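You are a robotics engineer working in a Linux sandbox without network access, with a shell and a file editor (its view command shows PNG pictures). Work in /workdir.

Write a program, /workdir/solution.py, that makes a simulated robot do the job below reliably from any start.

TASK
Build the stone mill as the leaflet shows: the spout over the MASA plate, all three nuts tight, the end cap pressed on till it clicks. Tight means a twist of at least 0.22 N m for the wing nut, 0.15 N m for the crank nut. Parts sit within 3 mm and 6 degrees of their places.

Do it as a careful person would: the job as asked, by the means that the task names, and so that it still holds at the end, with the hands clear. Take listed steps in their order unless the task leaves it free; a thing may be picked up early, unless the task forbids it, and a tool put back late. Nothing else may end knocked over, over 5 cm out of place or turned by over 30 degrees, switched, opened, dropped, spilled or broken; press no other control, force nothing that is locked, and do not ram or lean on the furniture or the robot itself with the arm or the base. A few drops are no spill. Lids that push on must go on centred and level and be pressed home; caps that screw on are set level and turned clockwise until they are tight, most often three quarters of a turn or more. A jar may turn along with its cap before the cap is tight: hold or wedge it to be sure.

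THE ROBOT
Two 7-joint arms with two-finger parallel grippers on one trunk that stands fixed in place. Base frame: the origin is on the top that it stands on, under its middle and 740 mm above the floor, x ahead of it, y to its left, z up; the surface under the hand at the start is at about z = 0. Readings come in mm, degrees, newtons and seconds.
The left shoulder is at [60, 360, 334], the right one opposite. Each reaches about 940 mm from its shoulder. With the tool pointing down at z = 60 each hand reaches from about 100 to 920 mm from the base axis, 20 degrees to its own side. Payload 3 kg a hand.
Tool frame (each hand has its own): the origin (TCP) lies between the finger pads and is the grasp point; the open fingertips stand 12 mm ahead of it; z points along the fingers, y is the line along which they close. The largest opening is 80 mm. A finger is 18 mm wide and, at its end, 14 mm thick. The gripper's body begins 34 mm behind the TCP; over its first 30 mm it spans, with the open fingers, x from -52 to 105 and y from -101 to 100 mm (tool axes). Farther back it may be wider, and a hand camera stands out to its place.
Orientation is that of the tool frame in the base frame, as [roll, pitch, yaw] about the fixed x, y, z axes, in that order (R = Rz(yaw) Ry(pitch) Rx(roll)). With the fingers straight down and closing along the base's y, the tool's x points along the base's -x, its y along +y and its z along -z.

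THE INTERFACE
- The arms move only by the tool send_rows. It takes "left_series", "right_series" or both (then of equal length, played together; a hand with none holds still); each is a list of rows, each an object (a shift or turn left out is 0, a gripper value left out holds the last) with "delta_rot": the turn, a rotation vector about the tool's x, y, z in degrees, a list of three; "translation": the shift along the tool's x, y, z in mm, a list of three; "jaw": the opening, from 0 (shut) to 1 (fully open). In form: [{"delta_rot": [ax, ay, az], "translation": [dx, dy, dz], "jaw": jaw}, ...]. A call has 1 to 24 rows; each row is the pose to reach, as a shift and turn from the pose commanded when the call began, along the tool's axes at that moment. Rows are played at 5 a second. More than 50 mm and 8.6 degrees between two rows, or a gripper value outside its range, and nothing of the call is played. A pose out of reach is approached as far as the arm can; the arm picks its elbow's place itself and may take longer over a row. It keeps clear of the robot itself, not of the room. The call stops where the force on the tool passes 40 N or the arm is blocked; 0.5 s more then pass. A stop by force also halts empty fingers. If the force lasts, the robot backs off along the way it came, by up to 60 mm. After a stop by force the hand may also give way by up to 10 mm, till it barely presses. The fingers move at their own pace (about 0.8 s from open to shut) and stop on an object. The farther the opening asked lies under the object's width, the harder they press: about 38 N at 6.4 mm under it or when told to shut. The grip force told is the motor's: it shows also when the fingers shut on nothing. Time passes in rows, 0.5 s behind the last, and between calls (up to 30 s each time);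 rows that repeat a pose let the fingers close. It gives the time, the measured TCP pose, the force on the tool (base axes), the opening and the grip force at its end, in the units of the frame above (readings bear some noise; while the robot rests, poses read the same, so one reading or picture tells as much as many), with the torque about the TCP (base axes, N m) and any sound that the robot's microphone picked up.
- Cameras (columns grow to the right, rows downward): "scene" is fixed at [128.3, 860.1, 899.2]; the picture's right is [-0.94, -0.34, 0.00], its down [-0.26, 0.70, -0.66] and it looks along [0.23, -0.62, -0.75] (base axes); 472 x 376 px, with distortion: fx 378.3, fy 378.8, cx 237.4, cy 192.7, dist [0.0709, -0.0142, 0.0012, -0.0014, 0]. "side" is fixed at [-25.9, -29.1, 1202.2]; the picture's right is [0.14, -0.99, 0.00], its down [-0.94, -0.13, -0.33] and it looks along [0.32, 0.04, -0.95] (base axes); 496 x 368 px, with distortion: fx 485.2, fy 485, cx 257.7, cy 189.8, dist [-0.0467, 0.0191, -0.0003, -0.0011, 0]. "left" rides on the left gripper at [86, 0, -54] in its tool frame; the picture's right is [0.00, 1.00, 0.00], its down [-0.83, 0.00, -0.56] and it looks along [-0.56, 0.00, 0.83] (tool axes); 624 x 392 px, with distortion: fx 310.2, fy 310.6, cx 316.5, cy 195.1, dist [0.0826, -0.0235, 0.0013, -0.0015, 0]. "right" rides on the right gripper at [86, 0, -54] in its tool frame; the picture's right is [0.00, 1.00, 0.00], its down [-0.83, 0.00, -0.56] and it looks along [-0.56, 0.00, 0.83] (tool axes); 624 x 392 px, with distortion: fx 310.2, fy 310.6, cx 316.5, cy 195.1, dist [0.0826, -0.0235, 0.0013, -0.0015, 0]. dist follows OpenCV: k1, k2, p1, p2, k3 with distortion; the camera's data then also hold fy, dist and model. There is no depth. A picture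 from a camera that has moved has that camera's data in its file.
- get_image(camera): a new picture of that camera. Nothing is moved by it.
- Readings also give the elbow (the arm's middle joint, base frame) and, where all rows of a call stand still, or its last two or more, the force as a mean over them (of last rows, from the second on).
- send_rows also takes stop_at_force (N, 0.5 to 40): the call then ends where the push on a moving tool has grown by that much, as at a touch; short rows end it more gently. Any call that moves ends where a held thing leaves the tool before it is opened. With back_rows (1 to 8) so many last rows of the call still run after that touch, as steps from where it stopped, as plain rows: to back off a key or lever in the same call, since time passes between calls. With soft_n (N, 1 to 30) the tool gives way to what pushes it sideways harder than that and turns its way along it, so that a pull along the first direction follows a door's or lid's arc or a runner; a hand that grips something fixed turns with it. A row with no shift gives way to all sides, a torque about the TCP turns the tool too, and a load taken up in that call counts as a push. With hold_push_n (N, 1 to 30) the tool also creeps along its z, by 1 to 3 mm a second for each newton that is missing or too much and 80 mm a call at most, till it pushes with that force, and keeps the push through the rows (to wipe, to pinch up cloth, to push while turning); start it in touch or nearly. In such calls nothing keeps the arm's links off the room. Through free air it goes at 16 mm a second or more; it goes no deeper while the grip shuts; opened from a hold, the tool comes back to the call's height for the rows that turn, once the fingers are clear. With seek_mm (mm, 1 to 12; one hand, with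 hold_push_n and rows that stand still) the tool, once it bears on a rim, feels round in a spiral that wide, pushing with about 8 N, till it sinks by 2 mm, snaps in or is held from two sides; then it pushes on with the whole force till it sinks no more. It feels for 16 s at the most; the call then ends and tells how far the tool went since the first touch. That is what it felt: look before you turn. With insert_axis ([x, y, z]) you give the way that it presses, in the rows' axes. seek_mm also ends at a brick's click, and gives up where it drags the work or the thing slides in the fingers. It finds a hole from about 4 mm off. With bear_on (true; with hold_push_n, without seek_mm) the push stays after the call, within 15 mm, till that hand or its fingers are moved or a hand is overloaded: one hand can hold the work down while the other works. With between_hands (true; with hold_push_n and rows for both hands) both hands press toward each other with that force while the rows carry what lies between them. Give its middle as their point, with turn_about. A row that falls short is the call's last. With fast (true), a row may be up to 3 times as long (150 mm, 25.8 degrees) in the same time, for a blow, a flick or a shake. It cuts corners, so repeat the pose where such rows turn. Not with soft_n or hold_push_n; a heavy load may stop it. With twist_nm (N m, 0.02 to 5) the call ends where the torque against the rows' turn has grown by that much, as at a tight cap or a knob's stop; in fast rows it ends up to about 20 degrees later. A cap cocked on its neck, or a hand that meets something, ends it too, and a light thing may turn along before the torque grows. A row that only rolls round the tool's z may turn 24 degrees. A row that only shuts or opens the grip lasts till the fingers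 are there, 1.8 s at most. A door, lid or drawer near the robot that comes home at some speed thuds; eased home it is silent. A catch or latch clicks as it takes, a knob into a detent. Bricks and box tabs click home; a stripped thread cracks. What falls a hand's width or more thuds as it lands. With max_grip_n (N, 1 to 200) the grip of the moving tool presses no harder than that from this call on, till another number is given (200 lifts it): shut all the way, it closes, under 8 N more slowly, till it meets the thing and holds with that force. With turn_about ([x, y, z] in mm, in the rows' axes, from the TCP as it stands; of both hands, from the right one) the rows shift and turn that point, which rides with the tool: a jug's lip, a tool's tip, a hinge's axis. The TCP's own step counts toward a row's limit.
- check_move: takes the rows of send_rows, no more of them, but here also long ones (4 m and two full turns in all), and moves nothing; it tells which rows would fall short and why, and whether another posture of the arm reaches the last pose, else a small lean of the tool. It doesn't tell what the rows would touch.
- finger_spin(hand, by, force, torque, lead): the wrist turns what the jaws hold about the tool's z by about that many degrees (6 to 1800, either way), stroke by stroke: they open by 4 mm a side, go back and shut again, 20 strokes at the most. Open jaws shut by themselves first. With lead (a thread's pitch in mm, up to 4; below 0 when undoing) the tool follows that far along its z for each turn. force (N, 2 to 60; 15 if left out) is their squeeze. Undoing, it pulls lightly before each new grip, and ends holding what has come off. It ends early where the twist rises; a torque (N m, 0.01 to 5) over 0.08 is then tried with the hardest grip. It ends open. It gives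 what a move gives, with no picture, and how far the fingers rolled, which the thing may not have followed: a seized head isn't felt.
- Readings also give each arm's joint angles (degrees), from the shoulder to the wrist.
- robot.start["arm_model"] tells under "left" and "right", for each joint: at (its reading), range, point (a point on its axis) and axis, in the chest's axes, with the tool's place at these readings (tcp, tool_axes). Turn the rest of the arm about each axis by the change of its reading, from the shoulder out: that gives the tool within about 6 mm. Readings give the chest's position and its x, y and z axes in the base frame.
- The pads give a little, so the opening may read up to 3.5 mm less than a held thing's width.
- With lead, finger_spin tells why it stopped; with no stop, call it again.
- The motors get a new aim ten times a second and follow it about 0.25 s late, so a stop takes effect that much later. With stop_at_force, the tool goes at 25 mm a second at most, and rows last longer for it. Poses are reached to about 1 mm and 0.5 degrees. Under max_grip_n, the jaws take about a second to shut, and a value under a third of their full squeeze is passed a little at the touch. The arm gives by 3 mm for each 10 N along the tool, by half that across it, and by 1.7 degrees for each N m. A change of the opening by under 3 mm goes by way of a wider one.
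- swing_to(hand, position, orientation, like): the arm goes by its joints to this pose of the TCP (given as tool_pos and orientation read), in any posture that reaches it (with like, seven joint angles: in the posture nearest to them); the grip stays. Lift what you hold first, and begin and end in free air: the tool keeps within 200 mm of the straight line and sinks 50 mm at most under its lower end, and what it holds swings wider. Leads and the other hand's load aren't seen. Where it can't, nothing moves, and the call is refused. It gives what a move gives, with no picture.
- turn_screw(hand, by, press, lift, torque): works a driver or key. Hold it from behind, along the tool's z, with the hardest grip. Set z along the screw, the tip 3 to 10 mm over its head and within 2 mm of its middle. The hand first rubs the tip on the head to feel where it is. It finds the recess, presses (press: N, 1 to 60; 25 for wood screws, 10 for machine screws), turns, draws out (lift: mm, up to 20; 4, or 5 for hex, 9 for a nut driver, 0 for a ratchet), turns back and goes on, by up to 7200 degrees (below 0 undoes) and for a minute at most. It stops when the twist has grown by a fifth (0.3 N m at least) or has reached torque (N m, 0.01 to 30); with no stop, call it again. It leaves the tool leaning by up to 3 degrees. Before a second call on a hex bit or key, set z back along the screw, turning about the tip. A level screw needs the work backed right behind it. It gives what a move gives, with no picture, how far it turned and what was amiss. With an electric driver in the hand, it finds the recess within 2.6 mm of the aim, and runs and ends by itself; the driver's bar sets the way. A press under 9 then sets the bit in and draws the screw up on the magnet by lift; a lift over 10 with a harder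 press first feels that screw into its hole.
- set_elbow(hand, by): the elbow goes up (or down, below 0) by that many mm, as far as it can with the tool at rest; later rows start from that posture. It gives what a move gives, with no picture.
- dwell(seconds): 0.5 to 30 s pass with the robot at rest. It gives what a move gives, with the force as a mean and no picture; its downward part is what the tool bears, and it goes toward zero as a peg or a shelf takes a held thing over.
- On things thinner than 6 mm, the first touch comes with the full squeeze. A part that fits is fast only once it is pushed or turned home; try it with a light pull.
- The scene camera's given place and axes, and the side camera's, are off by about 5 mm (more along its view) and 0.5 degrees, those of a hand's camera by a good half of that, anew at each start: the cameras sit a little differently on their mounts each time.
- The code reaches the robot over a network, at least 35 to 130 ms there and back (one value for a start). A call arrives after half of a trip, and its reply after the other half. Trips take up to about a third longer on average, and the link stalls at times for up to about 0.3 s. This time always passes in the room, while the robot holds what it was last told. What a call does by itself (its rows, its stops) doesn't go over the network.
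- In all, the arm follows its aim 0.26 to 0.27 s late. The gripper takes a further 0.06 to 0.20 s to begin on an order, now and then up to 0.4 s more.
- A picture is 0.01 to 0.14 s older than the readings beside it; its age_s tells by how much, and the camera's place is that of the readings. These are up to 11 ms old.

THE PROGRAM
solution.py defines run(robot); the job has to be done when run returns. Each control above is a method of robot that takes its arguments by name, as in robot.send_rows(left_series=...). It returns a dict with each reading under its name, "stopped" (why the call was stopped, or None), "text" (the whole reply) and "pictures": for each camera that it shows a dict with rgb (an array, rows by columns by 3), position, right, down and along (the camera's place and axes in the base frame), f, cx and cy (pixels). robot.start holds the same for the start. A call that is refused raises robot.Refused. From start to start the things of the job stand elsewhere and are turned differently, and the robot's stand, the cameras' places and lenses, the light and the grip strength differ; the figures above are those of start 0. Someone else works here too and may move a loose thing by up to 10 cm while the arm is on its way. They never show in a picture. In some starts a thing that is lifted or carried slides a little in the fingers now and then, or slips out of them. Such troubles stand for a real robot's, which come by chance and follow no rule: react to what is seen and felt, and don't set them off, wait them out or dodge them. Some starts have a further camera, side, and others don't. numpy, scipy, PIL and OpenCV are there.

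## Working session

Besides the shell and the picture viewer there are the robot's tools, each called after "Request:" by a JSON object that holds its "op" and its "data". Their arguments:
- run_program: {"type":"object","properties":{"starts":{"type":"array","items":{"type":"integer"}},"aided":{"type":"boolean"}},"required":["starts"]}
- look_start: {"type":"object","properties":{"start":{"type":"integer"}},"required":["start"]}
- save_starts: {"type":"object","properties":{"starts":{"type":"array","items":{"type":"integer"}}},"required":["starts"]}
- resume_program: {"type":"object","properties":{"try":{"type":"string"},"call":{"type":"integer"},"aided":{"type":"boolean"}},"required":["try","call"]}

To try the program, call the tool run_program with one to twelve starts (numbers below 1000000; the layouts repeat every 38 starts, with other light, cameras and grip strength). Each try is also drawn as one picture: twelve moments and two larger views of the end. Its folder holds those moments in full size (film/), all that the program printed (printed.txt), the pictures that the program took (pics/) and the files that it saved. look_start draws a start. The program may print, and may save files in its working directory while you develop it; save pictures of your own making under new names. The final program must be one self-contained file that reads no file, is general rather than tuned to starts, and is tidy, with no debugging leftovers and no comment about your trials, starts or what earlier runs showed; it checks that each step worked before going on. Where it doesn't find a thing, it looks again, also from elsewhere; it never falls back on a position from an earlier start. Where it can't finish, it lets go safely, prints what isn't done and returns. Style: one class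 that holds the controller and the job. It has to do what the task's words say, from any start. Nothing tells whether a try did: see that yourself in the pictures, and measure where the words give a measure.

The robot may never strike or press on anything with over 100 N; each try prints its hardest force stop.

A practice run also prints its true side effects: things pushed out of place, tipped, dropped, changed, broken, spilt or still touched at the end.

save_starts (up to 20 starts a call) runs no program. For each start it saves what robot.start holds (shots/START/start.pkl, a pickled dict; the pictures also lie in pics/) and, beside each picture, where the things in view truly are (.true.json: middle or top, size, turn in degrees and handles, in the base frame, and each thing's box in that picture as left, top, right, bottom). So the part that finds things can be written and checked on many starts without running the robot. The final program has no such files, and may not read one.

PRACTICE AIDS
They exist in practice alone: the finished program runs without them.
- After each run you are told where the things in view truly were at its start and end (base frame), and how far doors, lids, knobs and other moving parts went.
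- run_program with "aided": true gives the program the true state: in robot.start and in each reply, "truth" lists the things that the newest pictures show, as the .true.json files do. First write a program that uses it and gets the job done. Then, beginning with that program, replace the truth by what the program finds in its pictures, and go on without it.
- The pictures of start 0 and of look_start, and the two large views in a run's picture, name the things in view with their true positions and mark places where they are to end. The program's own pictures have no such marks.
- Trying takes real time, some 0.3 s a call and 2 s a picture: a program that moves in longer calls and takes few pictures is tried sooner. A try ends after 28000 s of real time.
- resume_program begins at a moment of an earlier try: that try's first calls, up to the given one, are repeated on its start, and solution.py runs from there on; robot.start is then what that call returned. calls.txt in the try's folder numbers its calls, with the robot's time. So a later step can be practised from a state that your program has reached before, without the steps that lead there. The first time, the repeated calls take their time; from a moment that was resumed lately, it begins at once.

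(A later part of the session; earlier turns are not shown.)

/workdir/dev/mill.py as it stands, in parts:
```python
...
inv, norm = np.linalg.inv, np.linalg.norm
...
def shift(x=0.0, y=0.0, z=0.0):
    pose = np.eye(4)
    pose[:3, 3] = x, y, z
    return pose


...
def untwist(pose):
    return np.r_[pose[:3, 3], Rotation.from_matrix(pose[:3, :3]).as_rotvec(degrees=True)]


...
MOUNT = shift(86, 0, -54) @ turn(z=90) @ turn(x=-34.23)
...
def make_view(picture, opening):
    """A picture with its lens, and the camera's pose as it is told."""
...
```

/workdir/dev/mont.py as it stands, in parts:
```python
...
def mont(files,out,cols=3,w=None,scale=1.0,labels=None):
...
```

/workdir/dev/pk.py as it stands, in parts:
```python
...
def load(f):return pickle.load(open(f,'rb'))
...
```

```bash
cd /workdir; cat src/m_motion.py; cat dev/hook_base.py dev/h1.py dev/mk.sh dev/build.py
```

```text
# ---------------------------------------------------------------- the controller and the job

class Trouble(Exception):
    """A step went wrong; the message says how."""


class MillBuilder:
    HANDS = ("left", "right")

    def __init__(self, robot):
        self.robot = robot
        self.state = dict(robot.start)
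        chest = shift(*self.state["chest position"])
        chest[:3, :3] = Rotation.from_matrix(np.array(self.state["chest axes"]).T).as_matrix()
        self.arms = {hand: make_arm(self.state["arm_model"][hand], chest) for hand in self.HANDS}
        self.stand = [(POLE, np.eye(4))] + [(PEDESTAL, shift(*arm.shoulder[:2])) for arm in self.arms.values()]
        self.mount = {hand: np.eye(4) for hand in self.HANDS}
        self.load = {hand: None for hand in self.HANDS}
        self.random = np.random.default_rng(0)
        self.parts, self.fixtures, self.wall = {}, {}, 900.0

    # ------------------------------------------------------------ readings and single moves

    def call(self, control, **arguments):
        reply = getattr(self.robot, control)(**arguments)
        self.state.update(reply)
        return reply

    def tool(self, hand):
        pose = shift(*self.state[hand + "_tool_pos"])
        pose[:3, :3] = Rotation.from_euler("xyz", self.state[hand + "_orientation"], degrees=True).as_matrix()
        return pose

    def joints(self, hand):
        return np.array(self.state[hand + "_joint angles"], float)

    def opening(self, hand):
        return float(self.state[hand + "_opening"])

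    def other(self, hand):
        return self.HANDS[hand == "left"]

    def look(self, hand):
        view = make_view(self.robot.get_image(camera=hand)["pictures"][hand], self.opening(hand))
        view.hand, view.reading = hand, self.tool(hand)
        view.camera = view.told @ self.mount[hand]
        return view

    def play(self, hand, steps, opening=None, **options):
        """Plays poses given in the tool's frame; returns why the robot stopped, if it did."""
        rows = [dict(translation=six[:3].tolist(), delta_rot=six[3:].tolist()) for six in map(untwist, steps)]
        if opening is not None:
            for row in rows:
                row["jaw"] = float(np.clip(opening / 80, 0, 1))
        return self.call("send_rows", **{hand + "_series": rows}, **options)["stopped"]

    def glide(self, hand, goal, pace=30.0, opening=None, **options):
        """Moves straight to a pose at so many mm a row."""
        while True:
            way = untwist(inv(self.tool(hand)) @ goal)
            count = int(np.ceil(max(norm(way[:3]) / pace, norm(way[3:]) / 7, 1)))
            stopped = self.play(hand, [twist(way * k / count) for k in range(1, min(count, 24) + 1)], opening, **options)
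            if stopped or count <= 24 or norm(untwist(inv(self.tool(hand)) @ goal)) > 0.99 * norm(way):
                return stopped

    def settle(self, hand, goal, within=0.3, **options):
        """Corrects the pose until the reading agrees with the goal."""
        for _ in range(4):
            miss = untwist(inv(self.tool(hand)) @ goal)
            if norm(miss[:3]) < within and norm(miss[3:]) < within:
                return None
            stopped = self.glide(hand, goal, **options)
            if stopped:
                return stopped
        return None

    def set_jaws(self, hand, opening, **options):
        return self.play(hand, [np.eye(4)], opening, **options)

    # ------------------------------------------------------------ room to move

    def bodies(self, without=()):
        held = [load.name for load in self.load.values() if load]
        parts = [(part.shape, part.pose) for name, part in self.parts.items()
                 if part.pose is not None and name not in without and name not in held]
        return parts + [body for name, body in self.fixtures.items() if name not in without]

    def gaps(self, middles, radii, bodies, table=True):
        """The least gap between balls and the room, for each of n placings."""
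        gap = np.minimum(body_distance(bodies, middles, radii + 40), self.wall - middles[..., 0])
        if table:
            gap = np.minimum(gap, middles[..., 2])
        return np.minimum((gap - radii).min(-1), 40)

    def hand_gaps(self, poses, opening, without=(), extra=()):
        balls = np.vstack([HAND_BALLS, finger_balls(opening)])
        return self.gaps(placed_balls(poses, balls), balls[:, 3], self.bodies(without) + self.stand + list(extra))

    def robot_balls(self, hand, joints):
        arm = self.arms[hand]
        middles = np.concatenate([link_balls(arm, joints), placed_balls(tool_poses(arm, joints), HAND_HULL)], 1)
        return middles, np.r_[arm.balls[:, 3], HAND_HULL[:, 3]], np.r_[arm.ball_link, [6] * len(HAND_HULL)]

    def arm_gaps(self, hand, joints, partner=True):
        """The least gap between the arm's links and the room, its own trunk and the other arm."""
        middles, radii, links = self.robot_balls(hand, joints)
        moving, far, trunk = (links > 1) & (links < 6), links > 3, links == 1
        gap = self.gaps(middles[:, moving], radii[moving], self.bodies() + self.stand)
        gap = np.minimum(gap, self.gaps(middles[:, trunk], radii[trunk], self.stand[:1]))
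        gap = np.minimum(gap, ball_gaps(middles[:, far], radii[far], middles[:, trunk], radii[trunk]) + 12)
        others, other_radii, other_links = self.robot_balls(self.other(hand), self.joints(self.other(hand))[None])
        heeded = partner | (np.arange(len(other_radii)) < 3)
        return np.minimum(gap, ball_gaps(middles, radii, others[:, heeded], other_radii[heeded]) - 10)

    def travel_gaps(self, hand, joints, partner=True):
        poses = tool_poses(self.arms[hand], joints)
        gap = np.minimum(self.arm_gaps(hand, joints, partner), self.hand_gaps(poses, self.opening(hand)))
        load = self.load[hand]
        if load:
            balls = self.parts[load.name].balls
            middles = placed_balls(poses @ load.pose, balls)
            others, radii, _ = self.robot_balls(self.other(hand), self.joints(self.other(hand))[None])
            gap = np.minimum(gap, self.gaps(middles, balls[:, 3], self.bodies() + self.stand))
            gap = np.minimum(gap, ball_gaps(middles, balls[:, 3], others, radii))
        return gap

    def postures(self, hand, chains, partner=False):
        """The best joints for each chain of poses (n, k, 4, 4) that the arm can follow, and their costs."""
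        arm, count = self.arms[hand], len(chains)
        seeds = posture_seeds(arm, chains[:, 0])
        owner = np.repeat(np.arange(count), seeds.shape[1])
        joints, reached = solve_joints(arm, chains[owner, 0], seeds.reshape(-1, 7), comfort=0.5)
        owner, joints = owner[reached], joints[reached]
        first, cost = joints, np.zeros(len(owner))
        for k in range(chains.shape[1]):
            if not len(owner):
                break
            moved, reached = solve_joints(arm, chains[owner, k], joints, rounds=6 * (k > 0))
            gap = self.arm_gaps(hand, moved, partner)
            cost = np.maximum(cost, posture_cost(arm, moved) + (np.maximum(30 - gap, 0) / 20) ** 2)
            good = reached & (gap > 8) & (joint_room(arm, moved).min(1) > 3) & (np.abs(moved - joints).max(1) < 50)
            owner, joints, first, cost = owner[good], moved[good], first[good], cost[good]
        cost = cost + np.abs(first - self.joints(hand)).sum(1) / 2000
        best, costs = np.zeros((count, 7)), np.full(count, np.inf)
        for k in np.argsort(-cost):
            best[owner[k]], costs[owner[k]] = first[k], cost[k]
        return best, costs

    def plan_path(self, hand, goal, partner=True):
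        """Joint waypoints from here to the goal that keep clear of everything, or None."""
        arm, start = self.arms[hand], self.joints(hand)
        ends = np.array([start, goal])
        end_gaps = self.travel_gaps(hand, ends, partner)

        def free(a, b):
            way = np.linspace(a, b, int(np.abs(b - a).max() / 2) + 2)
            away = np.abs(way[:, None] - ends).max(2)
            needed = np.minimum((end_gaps - 2 + 0.8 * away).min(1), 25)
            return all((self.travel_gaps(hand, way[k::3], partner) > needed[k::3]).all() for k in range(min(3, len(way))))

        if free(start, goal):
            return [goal]
        trees = [[(start, None)], [(goal, None)]]
        lifts = [(side, height) for height in (70, 160, 260) for side in (0, 1)]
        for attempt in range(400):
            side = lifts[attempt][0] if attempt < len(lifts) else attempt % 2
            if attempt < len(lifts):
                parent = len(trees[side]) - 1
                pose = raised(tool_poses(arm, ends[side])[0], lifts[attempt][1])
                node = solve_joints(arm, pose[None], trees[side][parent][0][None], comfort=0.3)[0][0]
            else:
                wish = between_points(start, goal, self.random.random()) + self.random.normal(0, 30, 7) - (0, 20, 0, 20, 0, 0, 0)
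                wish = np.clip(wish, arm.limits[0] + 8, arm.limits[1] - 8)
                parent = int(np.argmin([norm(wish - joints) for joints, _ in trees[side]]))
                near = trees[side][parent][0]
                node = between_points(near, wish, min(1, self.random.uniform(15, 70) / norm(wish - near)))
            if not free(trees[side][parent][0], node):
                continue
            trees[side].append((node, parent))
            mate = int(np.argmin([norm(node - joints) for joints, _ in trees[1 - side]]))
            if free(node, trees[1 - side][mate][0]):
                halves = [[], []]
                for which, k in ((side, len(trees[side]) - 1), (1 - side, mate)):
                    while k is not None:
                        halves[which].append(trees[which][k][0])
                        k = trees[which][k][1]
                path, short = halves[0][::-1] + halves[1], [0]
                while short[-1] < len(path) - 1:
                    at = short[-1]
                    short.append(next(k for k in range(len(path) - 1, at, -1) if k == at + 1 or free(path[at], path[k])))
                return [path[k] for k in short[1:]]
        return None

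    def swing(self, hand, joints):
        """Goes straight to these joints; where the robot refuses that, the tool follows the same way in rows."""
        pose = tool_poses(self.arms[hand], joints)[0]
        angles = Rotation.from_matrix(pose[:3, :3]).as_euler("xyz", degrees=True)
        try:
            stopped = self.call("swing_to", hand=hand, position=pose[:3, 3].tolist(), orientation=angles.tolist(),
                                like=joints.tolist())["stopped"]
        except self.robot.Refused:
            count = int(np.abs(joints - self.joints(hand)).sum() / 7) + 2
            way = tool_poses(self.arms[hand], np.linspace(self.joints(hand), joints, count))
            stopped = None
            for k in range(1, count, 12):
                steps = [inv(way[k - 1]) @ pose for pose in way[k:k + 12]]
                stopped = stopped or self.play(hand, steps)
        if stopped:
            raise Trouble(f"the {hand} arm was stopped on its way: {stopped}")

    def travel(self, hand, goal):
        """Takes the arm to these joints, first sending the other arm away if it is near."""
        if not self.load[self.other(hand)] and self.crowded(hand, goal):
            self.park(self.other(hand))
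        path = self.plan_path(hand, goal)
        if path is None:
            raise Trouble(f"there is no free way for the {hand} arm")
        for joints in path:
            self.swing(hand, joints)

    def crowded(self, hand, goal):
        middles, radii, _ = self.robot_balls(hand, np.linspace(self.joints(hand), goal, 12))
        others, other_radii, _ = self.robot_balls(self.other(hand), self.joints(self.other(hand))[None])
        return ball_gaps(middles, radii, others, other_radii).min() < 120

    def park(self, hand):
        """Folds the arm away to its own side."""
        goal = np.array([-65, -15, 0, 115, 0, 80, np.clip(self.joints(hand)[6], -120, 30)], float)
        if np.abs(goal - self.joints(hand)).max() > 10:
            for joints in self.plan_path(hand, goal) or ():
                self.swing(hand, joints)

    def reach(self, hand, choices, costs=0.0):
        """Travels to the best of several tool poses; returns its index, or None if none can be reached."""
        choices = np.array(choices)
        fits = np.flatnonzero(self.hand_gaps(choices, self.opening(hand)) > 10)
        if not len(fits):
            return None
        joints, effort = self.postures(hand, choices[fits, None])
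        effort = effort + (costs + np.zeros(len(choices)))[fits] + np.abs(joints - self.joints(hand)).max(1) / 200
        if np.isinf(effort.min()):
            return None
        self.travel(hand, joints[effort.argmin()])
        return fits[effort.argmin()]


import pickle,time,os,json
np.set_printoptions(precision=1,suppress=True,linewidth=200)
TSH={'masa trough':(TROUGH,turn(z=90)@shift(14.5,0,-12)),'bed stone':(BED,shift(z=-15)),'runner stone':(RUNNER,shift(z=-22)),'feed worm':(WORM,shift(z=-25)),'corn hopper':(HOPPER,shift(z=-27)),'mill bridge':(BRIDGE,shift(z=-6)),'bearing bush':(BUSH,shift(z=-11)),'mill crank':(CRANK,turn(z=180)@shift(37.5,0,-37)),'crank grip':(GRIP,shift(z=-27.5)),'wing nut':(WING_NUT,shift(z=-10.5)),'crank nut':(CRANK_NUT,shift(z=-8)),'end cap':(CAP,shift(z=-8)),'mill spindle':(SPINDLE,turn(y=-90)@shift(z=-96))}
class Dev(MillBuilder):
    nv=0
    def call(self,control,**a):
        t=time.time();h=a.get('hand') or ('left' if 'left_series' in a else 'right');t0=self.state['t']
        try:r=super().call(control,**a)
        except self.robot.Refused as e:
            print('  REFUSED',control,e);raise
        s=self.state;x=''
        if control=='swing_to':x=f"like err {np.abs(self.joints(h)-a['like']).max():.1f} pos err {self.tool(h)[:3,3]-a['position']} q {self.joints(h)}"
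        print(f"  {s['t']:.1f} {control} {h[0]} {s['t']-t0:.1f}s/{time.time()-t:.1f} {s[h+'_tool_pos']} {s[h+'_orientation']} F{s[h+'_force']} o{s[h+'_opening']} {x} {r['stopped'] or ''}")
        return r
    def look(self,hand,tag=''):
        v=super().look(hand);v.tag=tag
        d={k:x for k,x in vars(v).items() if k!='tones'};d['rgb']=cv2.imencode('.png',v.rgb)[1]
        pickle.dump(d,open(f'v{self.nv:03d}_{tag}.pkl','wb'));self.nv+=1
        return v

def run(robot):
    b=Dev(robot);b.wall=745
    import sys;sys.path.insert(0,'/workdir/dev')
    from map import truth
    for k,t in enumerate(truth(0)):
        P=shift(*t['centre'])@turn(z=t['yaw'])
        if t['name'] in TSH:b.fixtures[k]=(TSH[t['name']][0],P@TSH[t['name']][1])
    b.fixtures['base']=(BASE,shift(385,80))
    b.fixtures['leaf']=(solid(loft([(0,0,97,210,0),(265,35,10,210,0)])),shift(633,89))
    b.fixtures['div']=(solid(block((-100,100),(-60,20),(0,90))),shift(415,-426))
    def shot(h,tag,p,d,el,azs=range(0,360,15),pref=None):
        t=time.time()
        try:k=b.reach(h,[viewpoint(p,d,el,a) for a in azs],0 if pref is None else np.array([(wrap(a-pref)/20)**2 for a in azs]))
        except Trouble as e:print(e);return
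        print(tag,None if k is None else list(azs)[k],round(time.time()-t,1))
        if k is not None:b.look(h,tag)
    L,R='left','right'
    shot(R,'bush',(149,203,11),125,56,pref=90)
    shot(R,'bush',(149,203,11),135,85,pref=90)
    shot(L,'wing',(179,20,10),125,15,pref=-44)
    shot(L,'wing',(179,20,10),125,56,pref=-44)
    shot(L,'wing',(179,20,10),130,85,pref=-44)
    shot(L,'cnut',(150,-97,8),125,15)
    shot(L,'crank',(272,-91,30),170,15,pref=-124)
    shot(L,'hopper',(259,-252,27),190,12)
    shot(R,'runner',(470,-247,22),180,12)
    shot(R,'worm',(693,-181,25),150,40)
    shot(R,'worm',(693,-181,25),160,56)
    shot(R,'worm',(693,-181,25),180,80)
    shot(R,'bridge',(590,-360,6),220,80,pref=-90)
    b.park(L)
    b.reach(R,[shift(400,-100,400)@DOWN]);b.set_jaws(R,30)
    for az,el in((-90,0),(-90,20),(-60,0)):
        q,c=b.postures(L,viewpoint((380,-100,460),330,el,az)[None,None],True)
        if np.isfinite(c[0]):
            for j in b.plan_path(L,q[0]):b.swing(L,j)
            b.look(L,'hand');print('R',b.tool(R).round(3).tolist())
    b.glide(R,shift(400,-100,400)@turn(z=-90)@DOWN);b.look(L,'hand');print('R',b.tool(R).round(3).tolist())
#!/bin/bash
cd /workdir; cat dev/hook_base.py $1 > dev/_h.py; python3 dev/build.py dev/_h.py; python3 -c "import solution"; date
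import glob,sys
src=''.join(open(f).read() for f in sorted(glob.glob('/workdir/src/*.py')))
open('/workdir/dev/mill.py','w').write(src)
if len(sys.argv)>1:
    extra=open(sys.argv[1]).read() if sys.argv[1]!='final' else ''
    open('/workdir/solution.py','w').write(src+extra)
```

```bash
cd /workdir; cat dev/dv.py dev/rings.py dev/map.py dev/mont.py; ls runs/*/ | head -120; ls start0/pics
```

```text
import sys;sys.path.insert(0,'/workdir/dev')
from mill import *
import mill,pickle,glob,time
from mont import mont
np.set_printoptions(precision=2,suppress=True,linewidth=170)
CAL={'left':[0.2,-0.55,-3.93,0.07,-0.1,-0.07],'right':[1.32,3.48,-2.28,0,-0.02,0.01]}
def oldview(n,run='004_start0'):
    p,_,l=pickle.load(open(f'/workdir/runs/{run}/{n}.pkl','rb'))
    h=min(('left','right'),key=lambda h:abs(norm(np.array(l[h+'_tool_pos'])-p['position'])-102))
    v=make_view(p,l[h+'_opening']);v.camera=v.told@twist(CAL[h]);v.name=n;v.hand=h;return v
def overlay(v,items,size=420,others=None,pad=14,flip=True,label=None,box=None):
    pts=[];ws=[]
    for shape,pose in items:
        rel=inv(v.camera)@pose
        P,t,w=seen_edges(v,shape,rel,finger_bodies(v.tool,v.opening)+[o for o in items if o[1] is not pose]+(others or []))
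        pts.append(project(v,apply(rel,P)));ws.append(w)
    allp=np.vstack(pts);ws=np.concatenate(ws)
    ref=pts[0] if len(pts[0]) else np.array([[0,0],[623,391]])
    if box is not None:ref=np.array(box)
    lo=ref.min(0)-pad;hi=ref.max(0)+pad;c=(lo+hi)/2;k=size/(hi-lo).max()
    s=-k if flip else k
    M=np.array([[s,0,size/2-s*c[0]],[0,s,size/2-s*c[1]]])
    im=cv2.warpAffine(np.ascontiguousarray(v.rgb[:,:,::-1]),M,(size,size),flags=cv2.INTER_CUBIC)
    for p,w in zip(allp@M[:,:2].T+M[:,2],ws):
        cv2.circle(im,(int(p[0]*16),int(p[1]*16)),12,(0,255,0) if w>.55 else (255,255,0),-1,cv2.LINE_AA,4)
    if label:cv2.putText(im,label,(3,size-6),0,.42,(255,255,255),1)
    return im
def fitpose(vs,shape,pose,spread=(5,5,.3,.05,.05,8),reaches=(6,4,2.5,1.5)):
    for _ in range(2):
        S=[(v,*seen_edges(v,shape,inv(v.camera)@pose,finger_bodies(v.tool,v.opening))) for v in vs]
        P=lambda x:shift(*pose[:3,3]+x[:3])@turn(*x[3:6])@shift(*-pose[:3,3])@pose
        x,sup=fit_edges(S,lambda x:[inv(v.camera)@P(x) for v in vs],spread,reaches)
        pose=P(x);reaches=reaches[-2:]
    return pose,sup
def loadv(f,cal=None):
    d=pickle.load(open(f,'rb'));d['rgb']=cv2.imdecode(d['rgb'],1)
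    v=Record(**d);v.tones=cv2.GaussianBlur(v.rgb.astype(np.float32)@OPPONENT.T,(0,0),0.6);v.name=f.split('/')[-1][:-4]
    if cal:v.camera=v.told@twist(cal[v.hand])
    return v
def runv(run,tag='',cal=None):return [loadv(f,cal) for f in sorted(glob.glob(f'/workdir/runs/{run}*/v[0-9]*_{tag}*.pkl'))]
def side(v,c,ra,rb,k=8,g=5,a=None):
    e=v.camera[:3,3]-c;e[2]=0;e=unit(e)
    a=np.array([-e[1],e[0],0]) if a is None else np.array(a,float)
    return grid(v,c,a,(0,0,1),ra,rb,k,g)
def grid(v,o,a,b,ra,rb,k=6,g=10):
    a=np.array(a,float);b=np.array(b,float)
    i,j=np.meshgrid(ra[0]+np.arange(int((ra[1]-ra[0])*k))/k,rb[1]-np.arange(int((rb[1]-rb[0])*k))/k)
    uv=pixels_of(v,np.array(o,float)+i[...,None]*a+j[...,None]*b).astype(np.float32)
    im=cv2.remap(np.ascontiguousarray(v.rgb[:,:,::-1]),uv[...,0],uv[...,1],cv2.INTER_CUBIC);o2=im.copy()
    for x in range(int(np.ceil(ra[0]/g))*g,ra[1],g):
        u=int(round((x-ra[0])*k));cv2.line(o2,(u,0),(u,9999),(255,255,0),1);cv2.putText(im,str(x),(u+2,24),0,.35,(255,0,0),1)
    for y in range(int(np.ceil(rb[0]/g))*g,rb[1],g):
        u=int(round((rb[1]-y)*k));cv2.line(o2,(0,u),(9999,u),(255,255,0),1);cv2.putText(im,str(y),(2,u-2),0,.35,(255,0,0),1)
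    return cv2.addWeighted(im,.75,o2,.25,0)
from dv import *
def rings(name,shape,vs,poses):
    print('==',name)
    rows={}
    for v,pose in zip(vs,poses):
        rel=inv(v.camera)@pose
        P,t,w=seen_edges(v,shape,rel,finger_bodies(v.tool,v.opening))
        if not len(P):continue
        px,n=edge_pixels(v,P,t,rel);off,mer=nearest_edges(v,px,n,3)
        for li,pc in enumerate(shape.lofts):
            for sec in pc.sections:
                Q,tt=outline(pc,sec,np.clip(pc.sections[:,2:].max()/8,1.2,5))
                d=norm(P[:,None]-Q,axis=2).min(1)<1e-6
                if not d.any():continue
                o=np.cross(t[d],(0,0,1));o*=np.sign((o*(P[d]-(sec[1],pc.y,0))).sum(1))[:,None]
                J=np.c_[[((project(v,apply(rel,P[d]+.01*e))-px[d])*n[d]).sum(1)/.01 for e in (o,np.array([0,0,1.]))]].T
                rows.setdefault((li,tuple(sec.tolist()),pc.hole),[]).append(np.c_[J,off[d],w[d]*mer[d],mer[d]])
    for k,r in rows.items():
        r=np.vstack(r);x=np.zeros(2)
        for _ in range(20):
            w=r[:,3]/(1+((r[:,2]-r[:,:2]@x)/.6)**2)**2
            x=np.linalg.solve(r[:,:2].T@(w[:,None]*r[:,:2])+np.eye(2)*1,r[:,:2].T@(w*r[:,2]))
        if len(r)>15:print(f'  {k[0]}{"h" if k[2] else ""} z={k[1][0]} r={max(k[1][2:])} n={len(r)} dr={x[0]:.2f} dz={x[1]:.2f} inl={np.mean((np.abs(r[:,2]-r[:,:2]@x)<.7)*r[:,4]):.2f}')
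if __name__=='__main__':
  O=lambda *ns:[oldview(n) for n in ns];N=lambda r,t:runv(r,t,CAL)
  J=[('base',BASE,shift(384.7,80.4),O('base_top','base_56','base_close')+N('005','base')+N('005','post')+N('005','boss')),
('trough',TROUGH,shift(275.1,455.3)@turn(z=183.5),O('trough_top','trough_56')+N('005','trough')),
('bed',BED,shift(532.5,442)@turn(z=131),O('bed_56')+N('005','bed')),
('runner',RUNNER,shift(471,-247.4)@turn(z=-99),O('run_top','run_56','run_30')+N('006','runner')),
('hopper',HOPPER,shift(259,-252),O('hop_top','hop_56')+N('006','hopper')),
('bridge',BRIDGE,shift(591,-360)@turn(z=2.4),O('bridge_56')+N('006','bridge')),
('crank',CRANK,shift(304,-112.4)@turn(z=-34),O('crank_56','crank_top')+N('006','crank')),
('cnut',CRANK_NUT,shift(151,-97),O('cnut_56','crank_56','crank_top')+N('006','cnut')),('grip',GRIP,shift(265,251.5),O('grip_56','grip_top')+N('005','grip')),
('cap',CAP,shift(309.6,282),O('grip_56','grip_top')+N('005','cap')),('wing',WING_NUT,shift(179,20.5)@turn(z=46),O('spin_56')+N('006','wing')),
('bush',BUSH,shift(149,203),N('005','bush')+N('006','bush'))]
  ims=[]
  for nm,sh,P,vs in J:
    Q,sup=fitpose(vs,sh,P)
    Qs=[fitpose([v],sh,Q,(.5,.5,.3,.05,.05,.1),(2.5,1.5))[0] for v in vs]
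    rings(nm,sh,vs,Qs);print('  ',untwist(Q)[:3],sup,np.array([q[:3,3]-Q[:3,3] for q in Qs]).round(1).tolist())
    if nm in('wing','bush','runner','bridge'):ims+=[overlay(v,[(sh,q)],380) for v,q in zip(vs,Qs)]
  mont(ims,'v/a.png',5)
import json,glob,pickle,cv2,sys
import numpy as np
sys.path.insert(0,'dev')
from mont import mont
def truth(s):
    th={}
    for f in glob.glob(f'/workdir/shots/{s%38}/pics/*.true.json'):
        for t in json.load(open(f))['things']:
            th[(t['name'],tuple(t['centre']))]=t
    return list(th.values())
ab={'masa trough':'T','bed stone':'B','mill spindle':'S','runner stone':'R','feed worm':'worm','corn hopper':'H','mill bridge':'BR','bearing bush':'bush','mill crank':'CR','crank grip':'grip','wing nut':'wn','crank nut':'cn','end cap':'cap','stone mill leaflet':'L'}
if __name__=='__main__':
  ims=[]
  for s in range(38):
    k=0.28
    im=np.full((230,470,3),255,np.uint8)
    P=lambda p:(int((1020-p[1])*k),int((760-p[0])*k))
    for y in(360,-360): cv2.circle(im,P((60,y)),int(90*k),(150,150,150),-1)
    cv2.circle(im,P((0,0)),int(50*k),(150,150,150),-1)
    for t in truth(s):
        sx,sy,sz=t['size']
        if t['tilt']==90: sx,sy=sz,sx
        a=np.radians(t['yaw']);R=np.array([[np.cos(a),-np.sin(a)],[np.sin(a),np.cos(a)]])
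        pts=[P(R@np.array([i*sx/2,j*sy/2])+t['centre'][:2]) for i,j in((1,1),(1,-1),(-1,-1),(-1,1))]
        cv2.polylines(im,[np.array(pts)],True,(200,0,0),1)
        cv2.putText(im,ab.get(t['name'],'?'),P(t['centre']),0,0.35,(0,0,200),1)
    cv2.rectangle(im,(0,0),(469,229),(0,0,0))
    cv2.putText(im,str(s),(20,30),0,0.6,(0,0,0),2)
    ims.append(im)
  mont(ims[:20],'v/a.png',4);mont(ims[20:],'v/b.png',4)
import sys,cv2,numpy as np
def mont(files,out,cols=3,w=None,scale=1.0,labels=None):
    ims=[cv2.imread(f) if isinstance(f,str) else f for f in files]
    ims=[cv2.resize(i,None,fx=scale,fy=scale,interpolation=cv2.INTER_CUBIC if scale>1 else cv2.INTER_AREA) for i in ims]
    H=max(i.shape[0] for i in ims);W=max(i.shape[1] for i in ims)
    rows=(len(ims)+cols-1)//cols
    M=np.zeros((rows*H,cols*W,3),np.uint8)
    for k,i in enumerate(ims):
        M[k//cols*H:k//cols*H+i.shape[0],k%cols*W:k%cols*W+i.shape[1]]=i
        lab=labels[k] if labels else (files[k][-28:] if isinstance(files[k],str) else str(k))
        cv2.putText(M,lab,(k%cols*W+3,k//cols*H+12),0,0.4,(0,255,255),1)
    cv2.imwrite(out,M)
if __name__=='__main__':
    mont(sys.argv[4:],sys.argv[1],int(sys.argv[2]),scale=float(sys.argv[3]))
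runs/003_start0/:
calls.txt
film
film.png
leaf_140_-40.pkl
leaf_140_220.pkl
leaf_140_90.pkl
leaf_215_-40.pkl
leaf_215_220.pkl
leaf_215_90.pkl
leaf_75_-40.pkl
leaf_75_220.pkl
leaf_75_90.pkl
p0.pkl
pics
printed.txt
solution.py

runs/004_start0/:
base_30.pkl
base_56.pkl
base_close.pkl
base_front.pkl
base_top.pkl
bed_25.pkl
bed_56.pkl
bed_top.pkl
bridge_56.pkl
bush_56.pkl
calls.txt
cnut_56.pkl
crank_56.pkl
crank_top.pkl
film
film.png
grip_56.pkl
grip_top.pkl
hand0.pkl
hand1.pkl
hand2.pkl
hop_56.pkl
hop_top.pkl
pics
printed.txt
run_30.pkl
run_56.pkl
run_top.pkl
solution.py
spin_56.pkl
spin_top.pkl
trough_56.pkl
trough_top.pkl
wing_56.pkl
wing_top.pkl
worm_45.pkl

runs/005_start0/:
calls.txt
film
film.png
pics
printed.txt
solution.py
v000_base.pkl
v001_base.pkl
v002_base.pkl
v003_post.pkl
v004_post.pkl
v005_post.pkl
v006_boss.pkl
v007_trough.pkl
v008_grip.pkl
v009_cap.pkl
v010_bed.pkl
v011_bush.pkl

runs/006_start0/:
calls.txt
film
film.png
pics
printed.txt
solution.py
v000_bush.pkl
v001_bush.pkl
v002_wing.pkl
v003_wing.pkl
v004_wing.pkl
v005_cnut.pkl
v006_crank.pkl
v007_hopper.pkl
v008_runner.pkl
v009_bridge.pkl
v010_hand.pkl
v011_hand.pkl
v012_hand.pkl
v013_hand.pkl
000_left.json
000_left.png
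000_right.json
000_right.png
000_scene.json
000_scene.png
000_side.json
000_side.png
```

View /workdir/start0/pics/000_side.png

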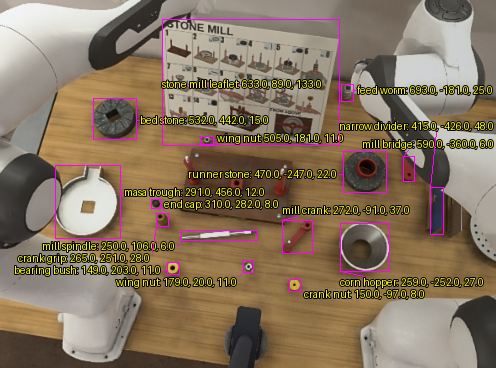

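View /workdir/start0/pics/000_scene.png

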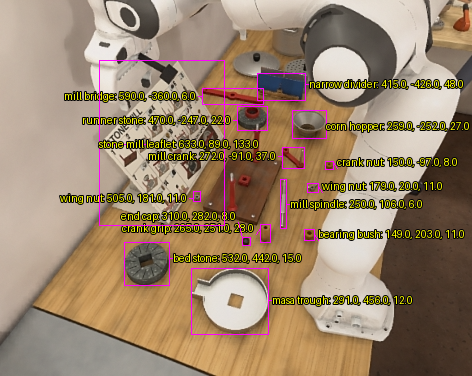

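```bash
cd /workdir; python3 dev/map.py; ls runs/003_start0/pics | head -20; ls v; cat shots/0/pics/000_side.true.json | head -c 1500
```

```text
000_left.json
000_left.png
000_right.json
000_right.png
000_scene.json
000_scene.png
000_side.json
000_side.png
002_left.json
002_left.png
004_left.json
004_left.png
006_left.json
006_left.png
009_left.json
009_left.png
011_left.json
011_left.png
013_left.json
013_left.png
a.png
b.png
{"time_s": 0.0, "things": [{"name": "masa trough", "centre": [291.0, 456.0, 12.0], "size": [158.0, 187.0, 24.0], "yaw": 93.0, "tilt": 0, "foot_top_z": [0.0, 24.0], "box": [55, 165, 120, 238]}, {"name": "bed stone", "centre": [532.0, 442.0, 15.0], "size": [109.0, 109.0, 30.0], "yaw": 131.0, "tilt": 0, "foot_top_z": [0.0, 30.0], "box": [93, 98, 136, 139]}, {"name": "mill spindle", "centre": [250.0, 106.0, 6.0], "size": [12.0, 12.0, 190.0], "yaw": 103.0, "tilt": 90, "foot_top_z": [0.0, 12.0], "box": [181, 230, 257, 240]}, {"name": "runner stone", "centre": [470.0, -247.0, 22.0], "size": [108.0, 108.0, 44.0], "yaw": -100.0, "tilt": 0, "foot_top_z": [0.0, 44.0], "box": [343, 151, 386, 192]}, {"name": "feed worm", "centre": [693.0, -181.0, 25.0], "size": [26.0, 26.0, 50.0], "yaw": -89.0, "tilt": 0, "foot_top_z": [0.0, 50.0], "box": [341, 84, 353, 101]}, {"name": "corn hopper", "centre": [259.0, -252.0, 27.0], "size": [116.0, 116.0, 54.0], "yaw": 144.0, "tilt": 0, "foot_top_z": [0.0, 54.0], "box": [340, 223, 389, 271]}, {"name": "mill bridge", "centre": [590.0, -360.0, 6.0], "size": [252.0, 41.0, 12.0], "yaw": -178.0, "tilt": 0, "foot_top_z": [0.0, 12.0], "box": [403, 156, 414, 181]}, {"name": "bearing bush", "centre": [149.0, 203.0, 11.0], "size": [27.0, 28.0, 22.0], "yaw": -142.0, "tilt": 0, "foot_top_z": [0.0, 22.0], "box": [167, 262, 179, 274]}, {"name":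 "mill crank", "centre": [272.0, -91.0, 37.0], "size": [98.0, 23.0, 74.0], "yaw": 146.0, "tilt": 0, "foot_top_z": [0.0, 74.0], 
```

View /workdir/v/a.png

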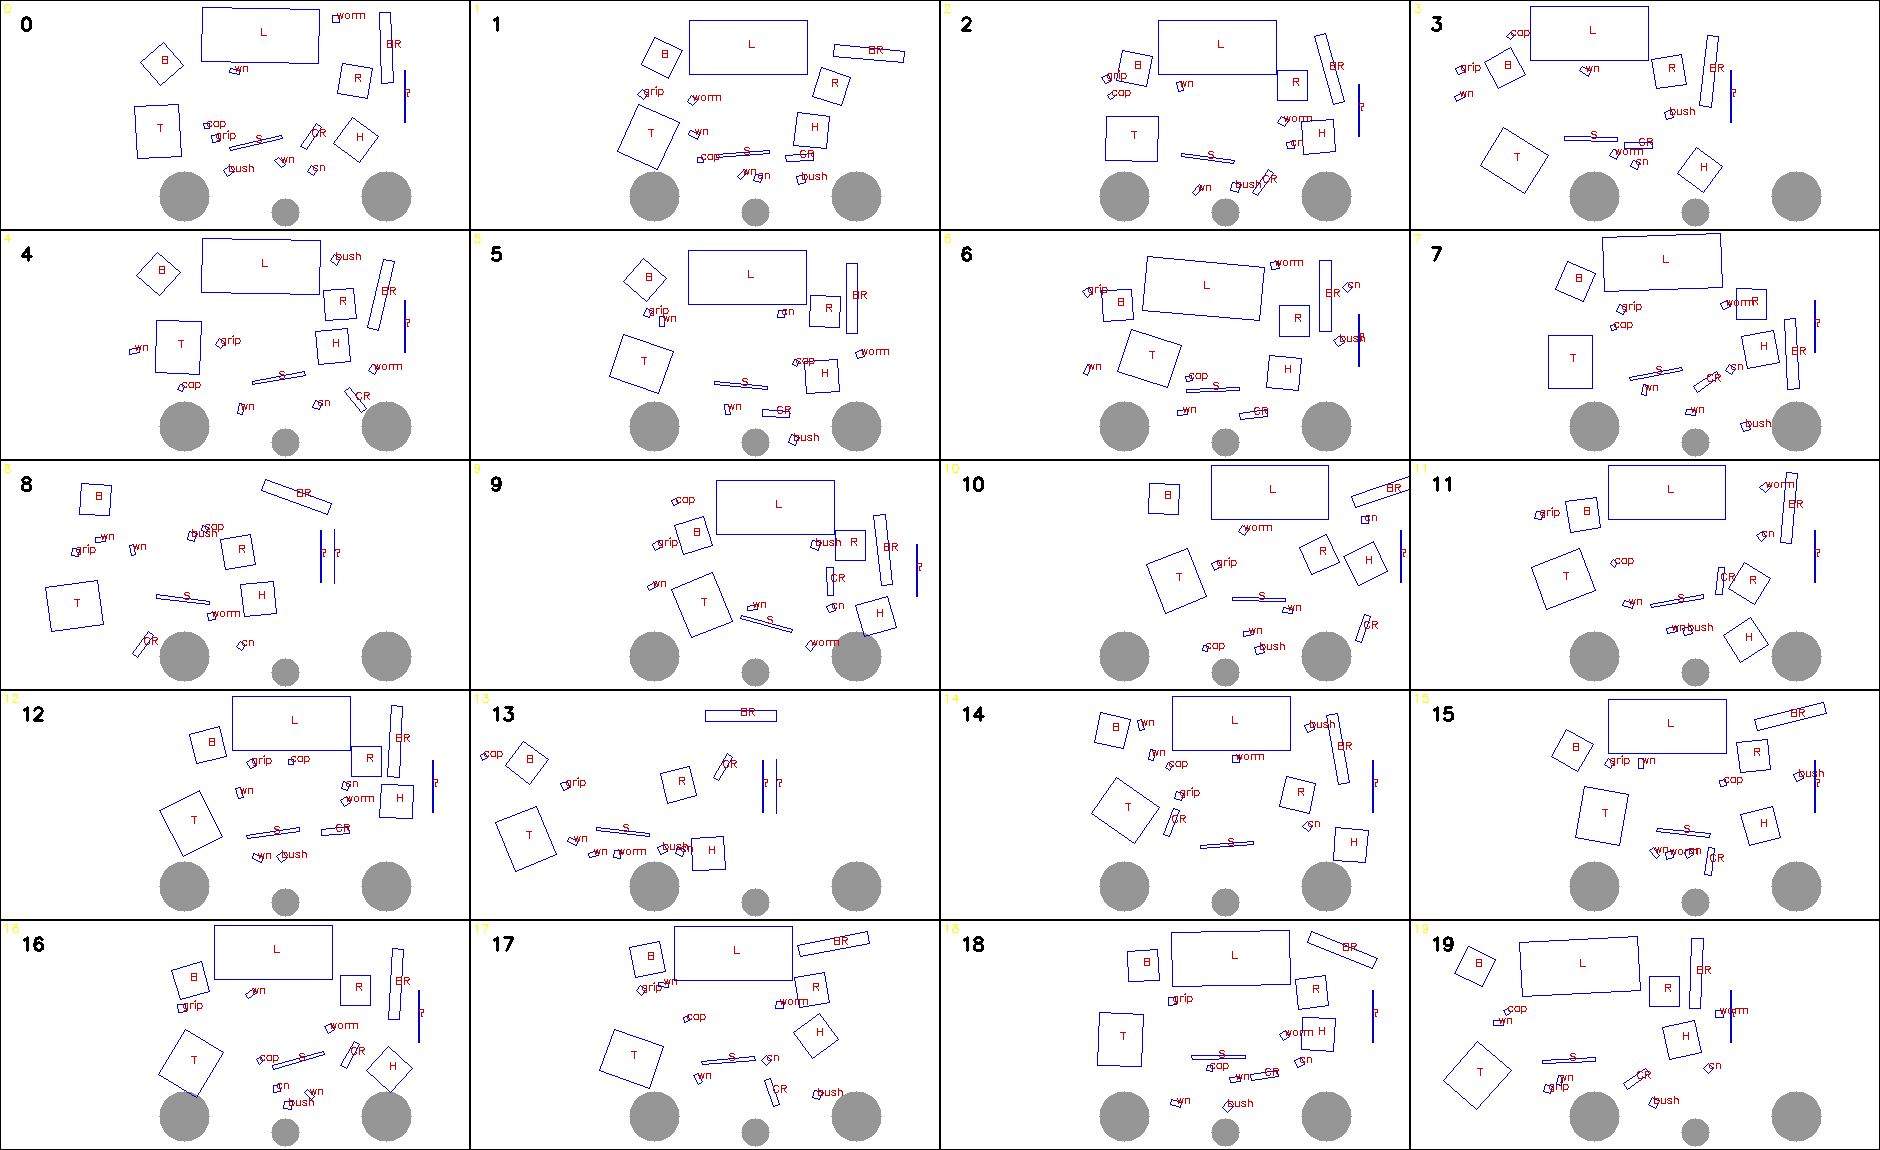

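View /workdir/v/b.png

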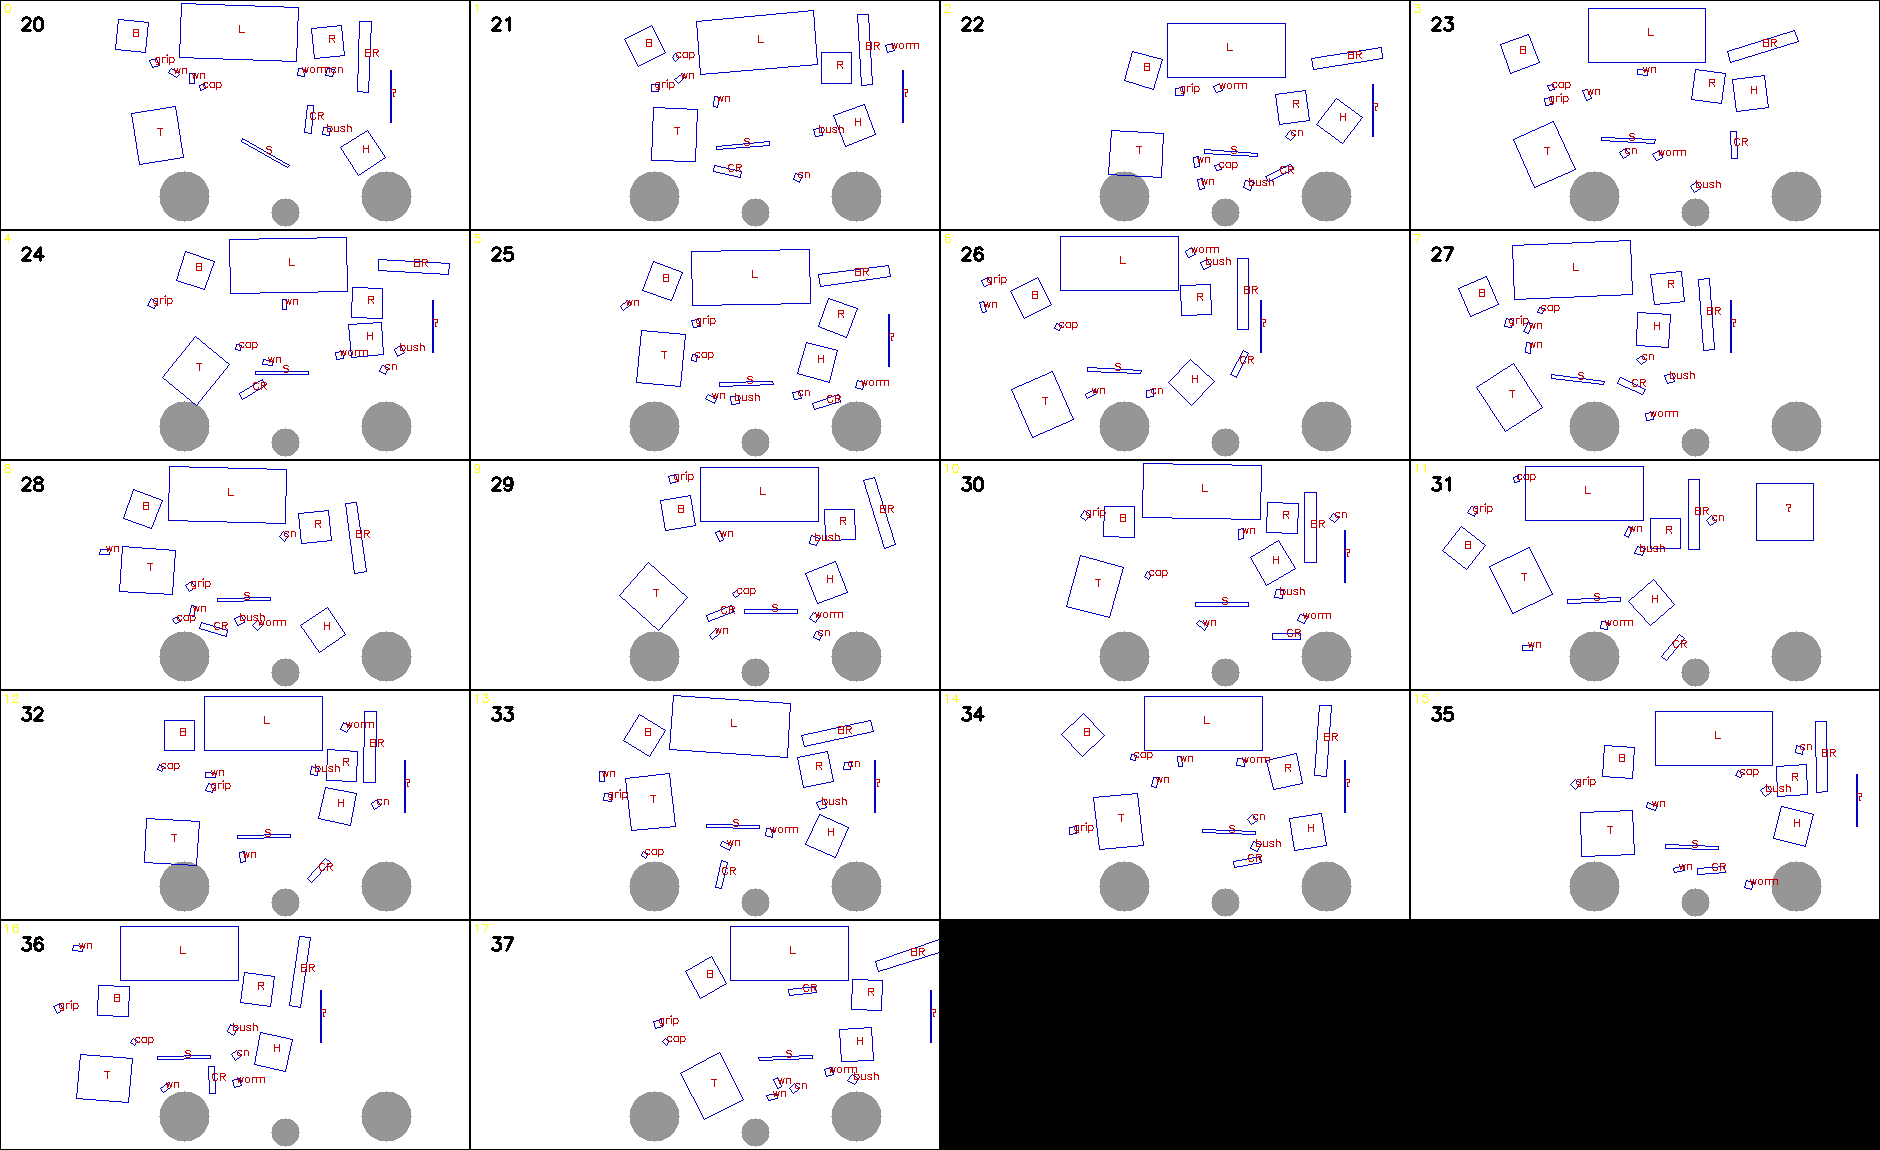

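```bash
cd /workdir; cat > dev/t7.py <<'E'
from dv import *
ims=[];labs=[]
for s in range(38):
    st=pickle.load(open(f'/workdir/shots/{s}/start.pkl','rb'))
    o=[]
    for h in('left','right'):
        T=shift(*st[h+'_tool_pos']);T[:3,:3]=Rotation.from_euler('xyz',st[h+'_orientation'],degrees=True).as_matrix()
        v=make_view(st['pictures'][h],80)
        o+=[T[:3,3].round(0),untwist(inv(T@MOUNT)@v.told).round(1)]
    if s%4==0:print(s,*o,v.focal,v.centre,v.rgb.shape)
    if s%3==1 and s<36:ims.append(np.ascontiguousarray(make_view(st['pictures']['right' if s%2 else 'left'],80).rgb[:,:,::-1]));labs.append(str(s))
mont(ims,'/workdir/v/a.png',3,labels=labs)
E
python3 dev/t7.py
```

```text
0 [596. 238. 398.] [ 0.1 -0.3 -1.4  0.   0.  -0. ] [ 490. -242.  349.] [-0.2  0.7  0.6 -0.   0.  -0.1] [310.2 310.6] [316.5 195.1] (392, 624, 3)
4 [575. 264. 366.] [ 0.6  1.2 -0.7  0.   0.1  0. ] [ 522. -243.  404.] [-0.9 -1.2 -0.7  0.   0.   0. ] [310.2 310.6] [316.5 195.1] (392, 624, 3)
8 [365. 510. 422.] [ 0.5 -0.1 -1.1  0.   0.1 -0.1] [482.  54. 368.] [-0.5  0.3  0.1  0.   0.   0. ] [310.2 310.6] [316.5 195.1] (392, 624, 3)
12 [615. 192. 375.] [ 0.3  0.1 -0.9  0.1  0.1 -0. ] [ 439. -282.  323.] [-0.7  0.4  0.1  0.1  0.1 -0. ] [310.2 310.6] [316.5 195.1] (392, 624, 3)
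16 [599. 359. 392.] [-0.5  0.4 -0.7 -0.   0.  -0.1] [ 583. -186.  342.] [ 1.  -0.2 -0.3  0.   0.  -0.1] [310.2 310.6] [316.5 195.1] (392, 624, 3)
20 [578. 322. 390.] [-1.   0.6 -1.   0.1 -0.   0. ] [ 575. -136.  336.] [ 1.  -0.4  0.1  0.1 -0.1  0. ] [310.2 310.6] [316.5 195.1] (392, 624, 3)
24 [571. 112. 419.] [-0.4  0.  -1.1 -0.  -0.1  0.1] [ 482. -298.  414.] [ 1.   0.3  0.6 -0.  -0.1  0.1] [310.2 310.6] [316.5 195.1] (392, 624, 3)
28 [589. 375. 337.] [-0.2 -0.2 -0.9 -0.   0.1 -0. ] [605. -33. 387.] [ 0.6  0.2  0.6 -0.   0.1 -0. ] [310.2 310.6] [316.5 195.1] (392, 624, 3)
32 [625. 284. 333.] [ 0.4 -0.1 -0.9 -0.1  0.   0. ] [ 561. -284.  316.] [-0.6  0.6  0.3 -0.   0.  -0. ] [310.2 310.6] [316.5 195.1] (392, 624, 3)
36 [461. 488. 313.] [ 0.6  0.2 -1.2  0.1 -0.  -0. ] [514.  12. 381.] [-1.4 -0.2  0.2  0.1 -0.  -0. ] [310.2 310.6] [316.5 195.1] (392, 624, 3)
```

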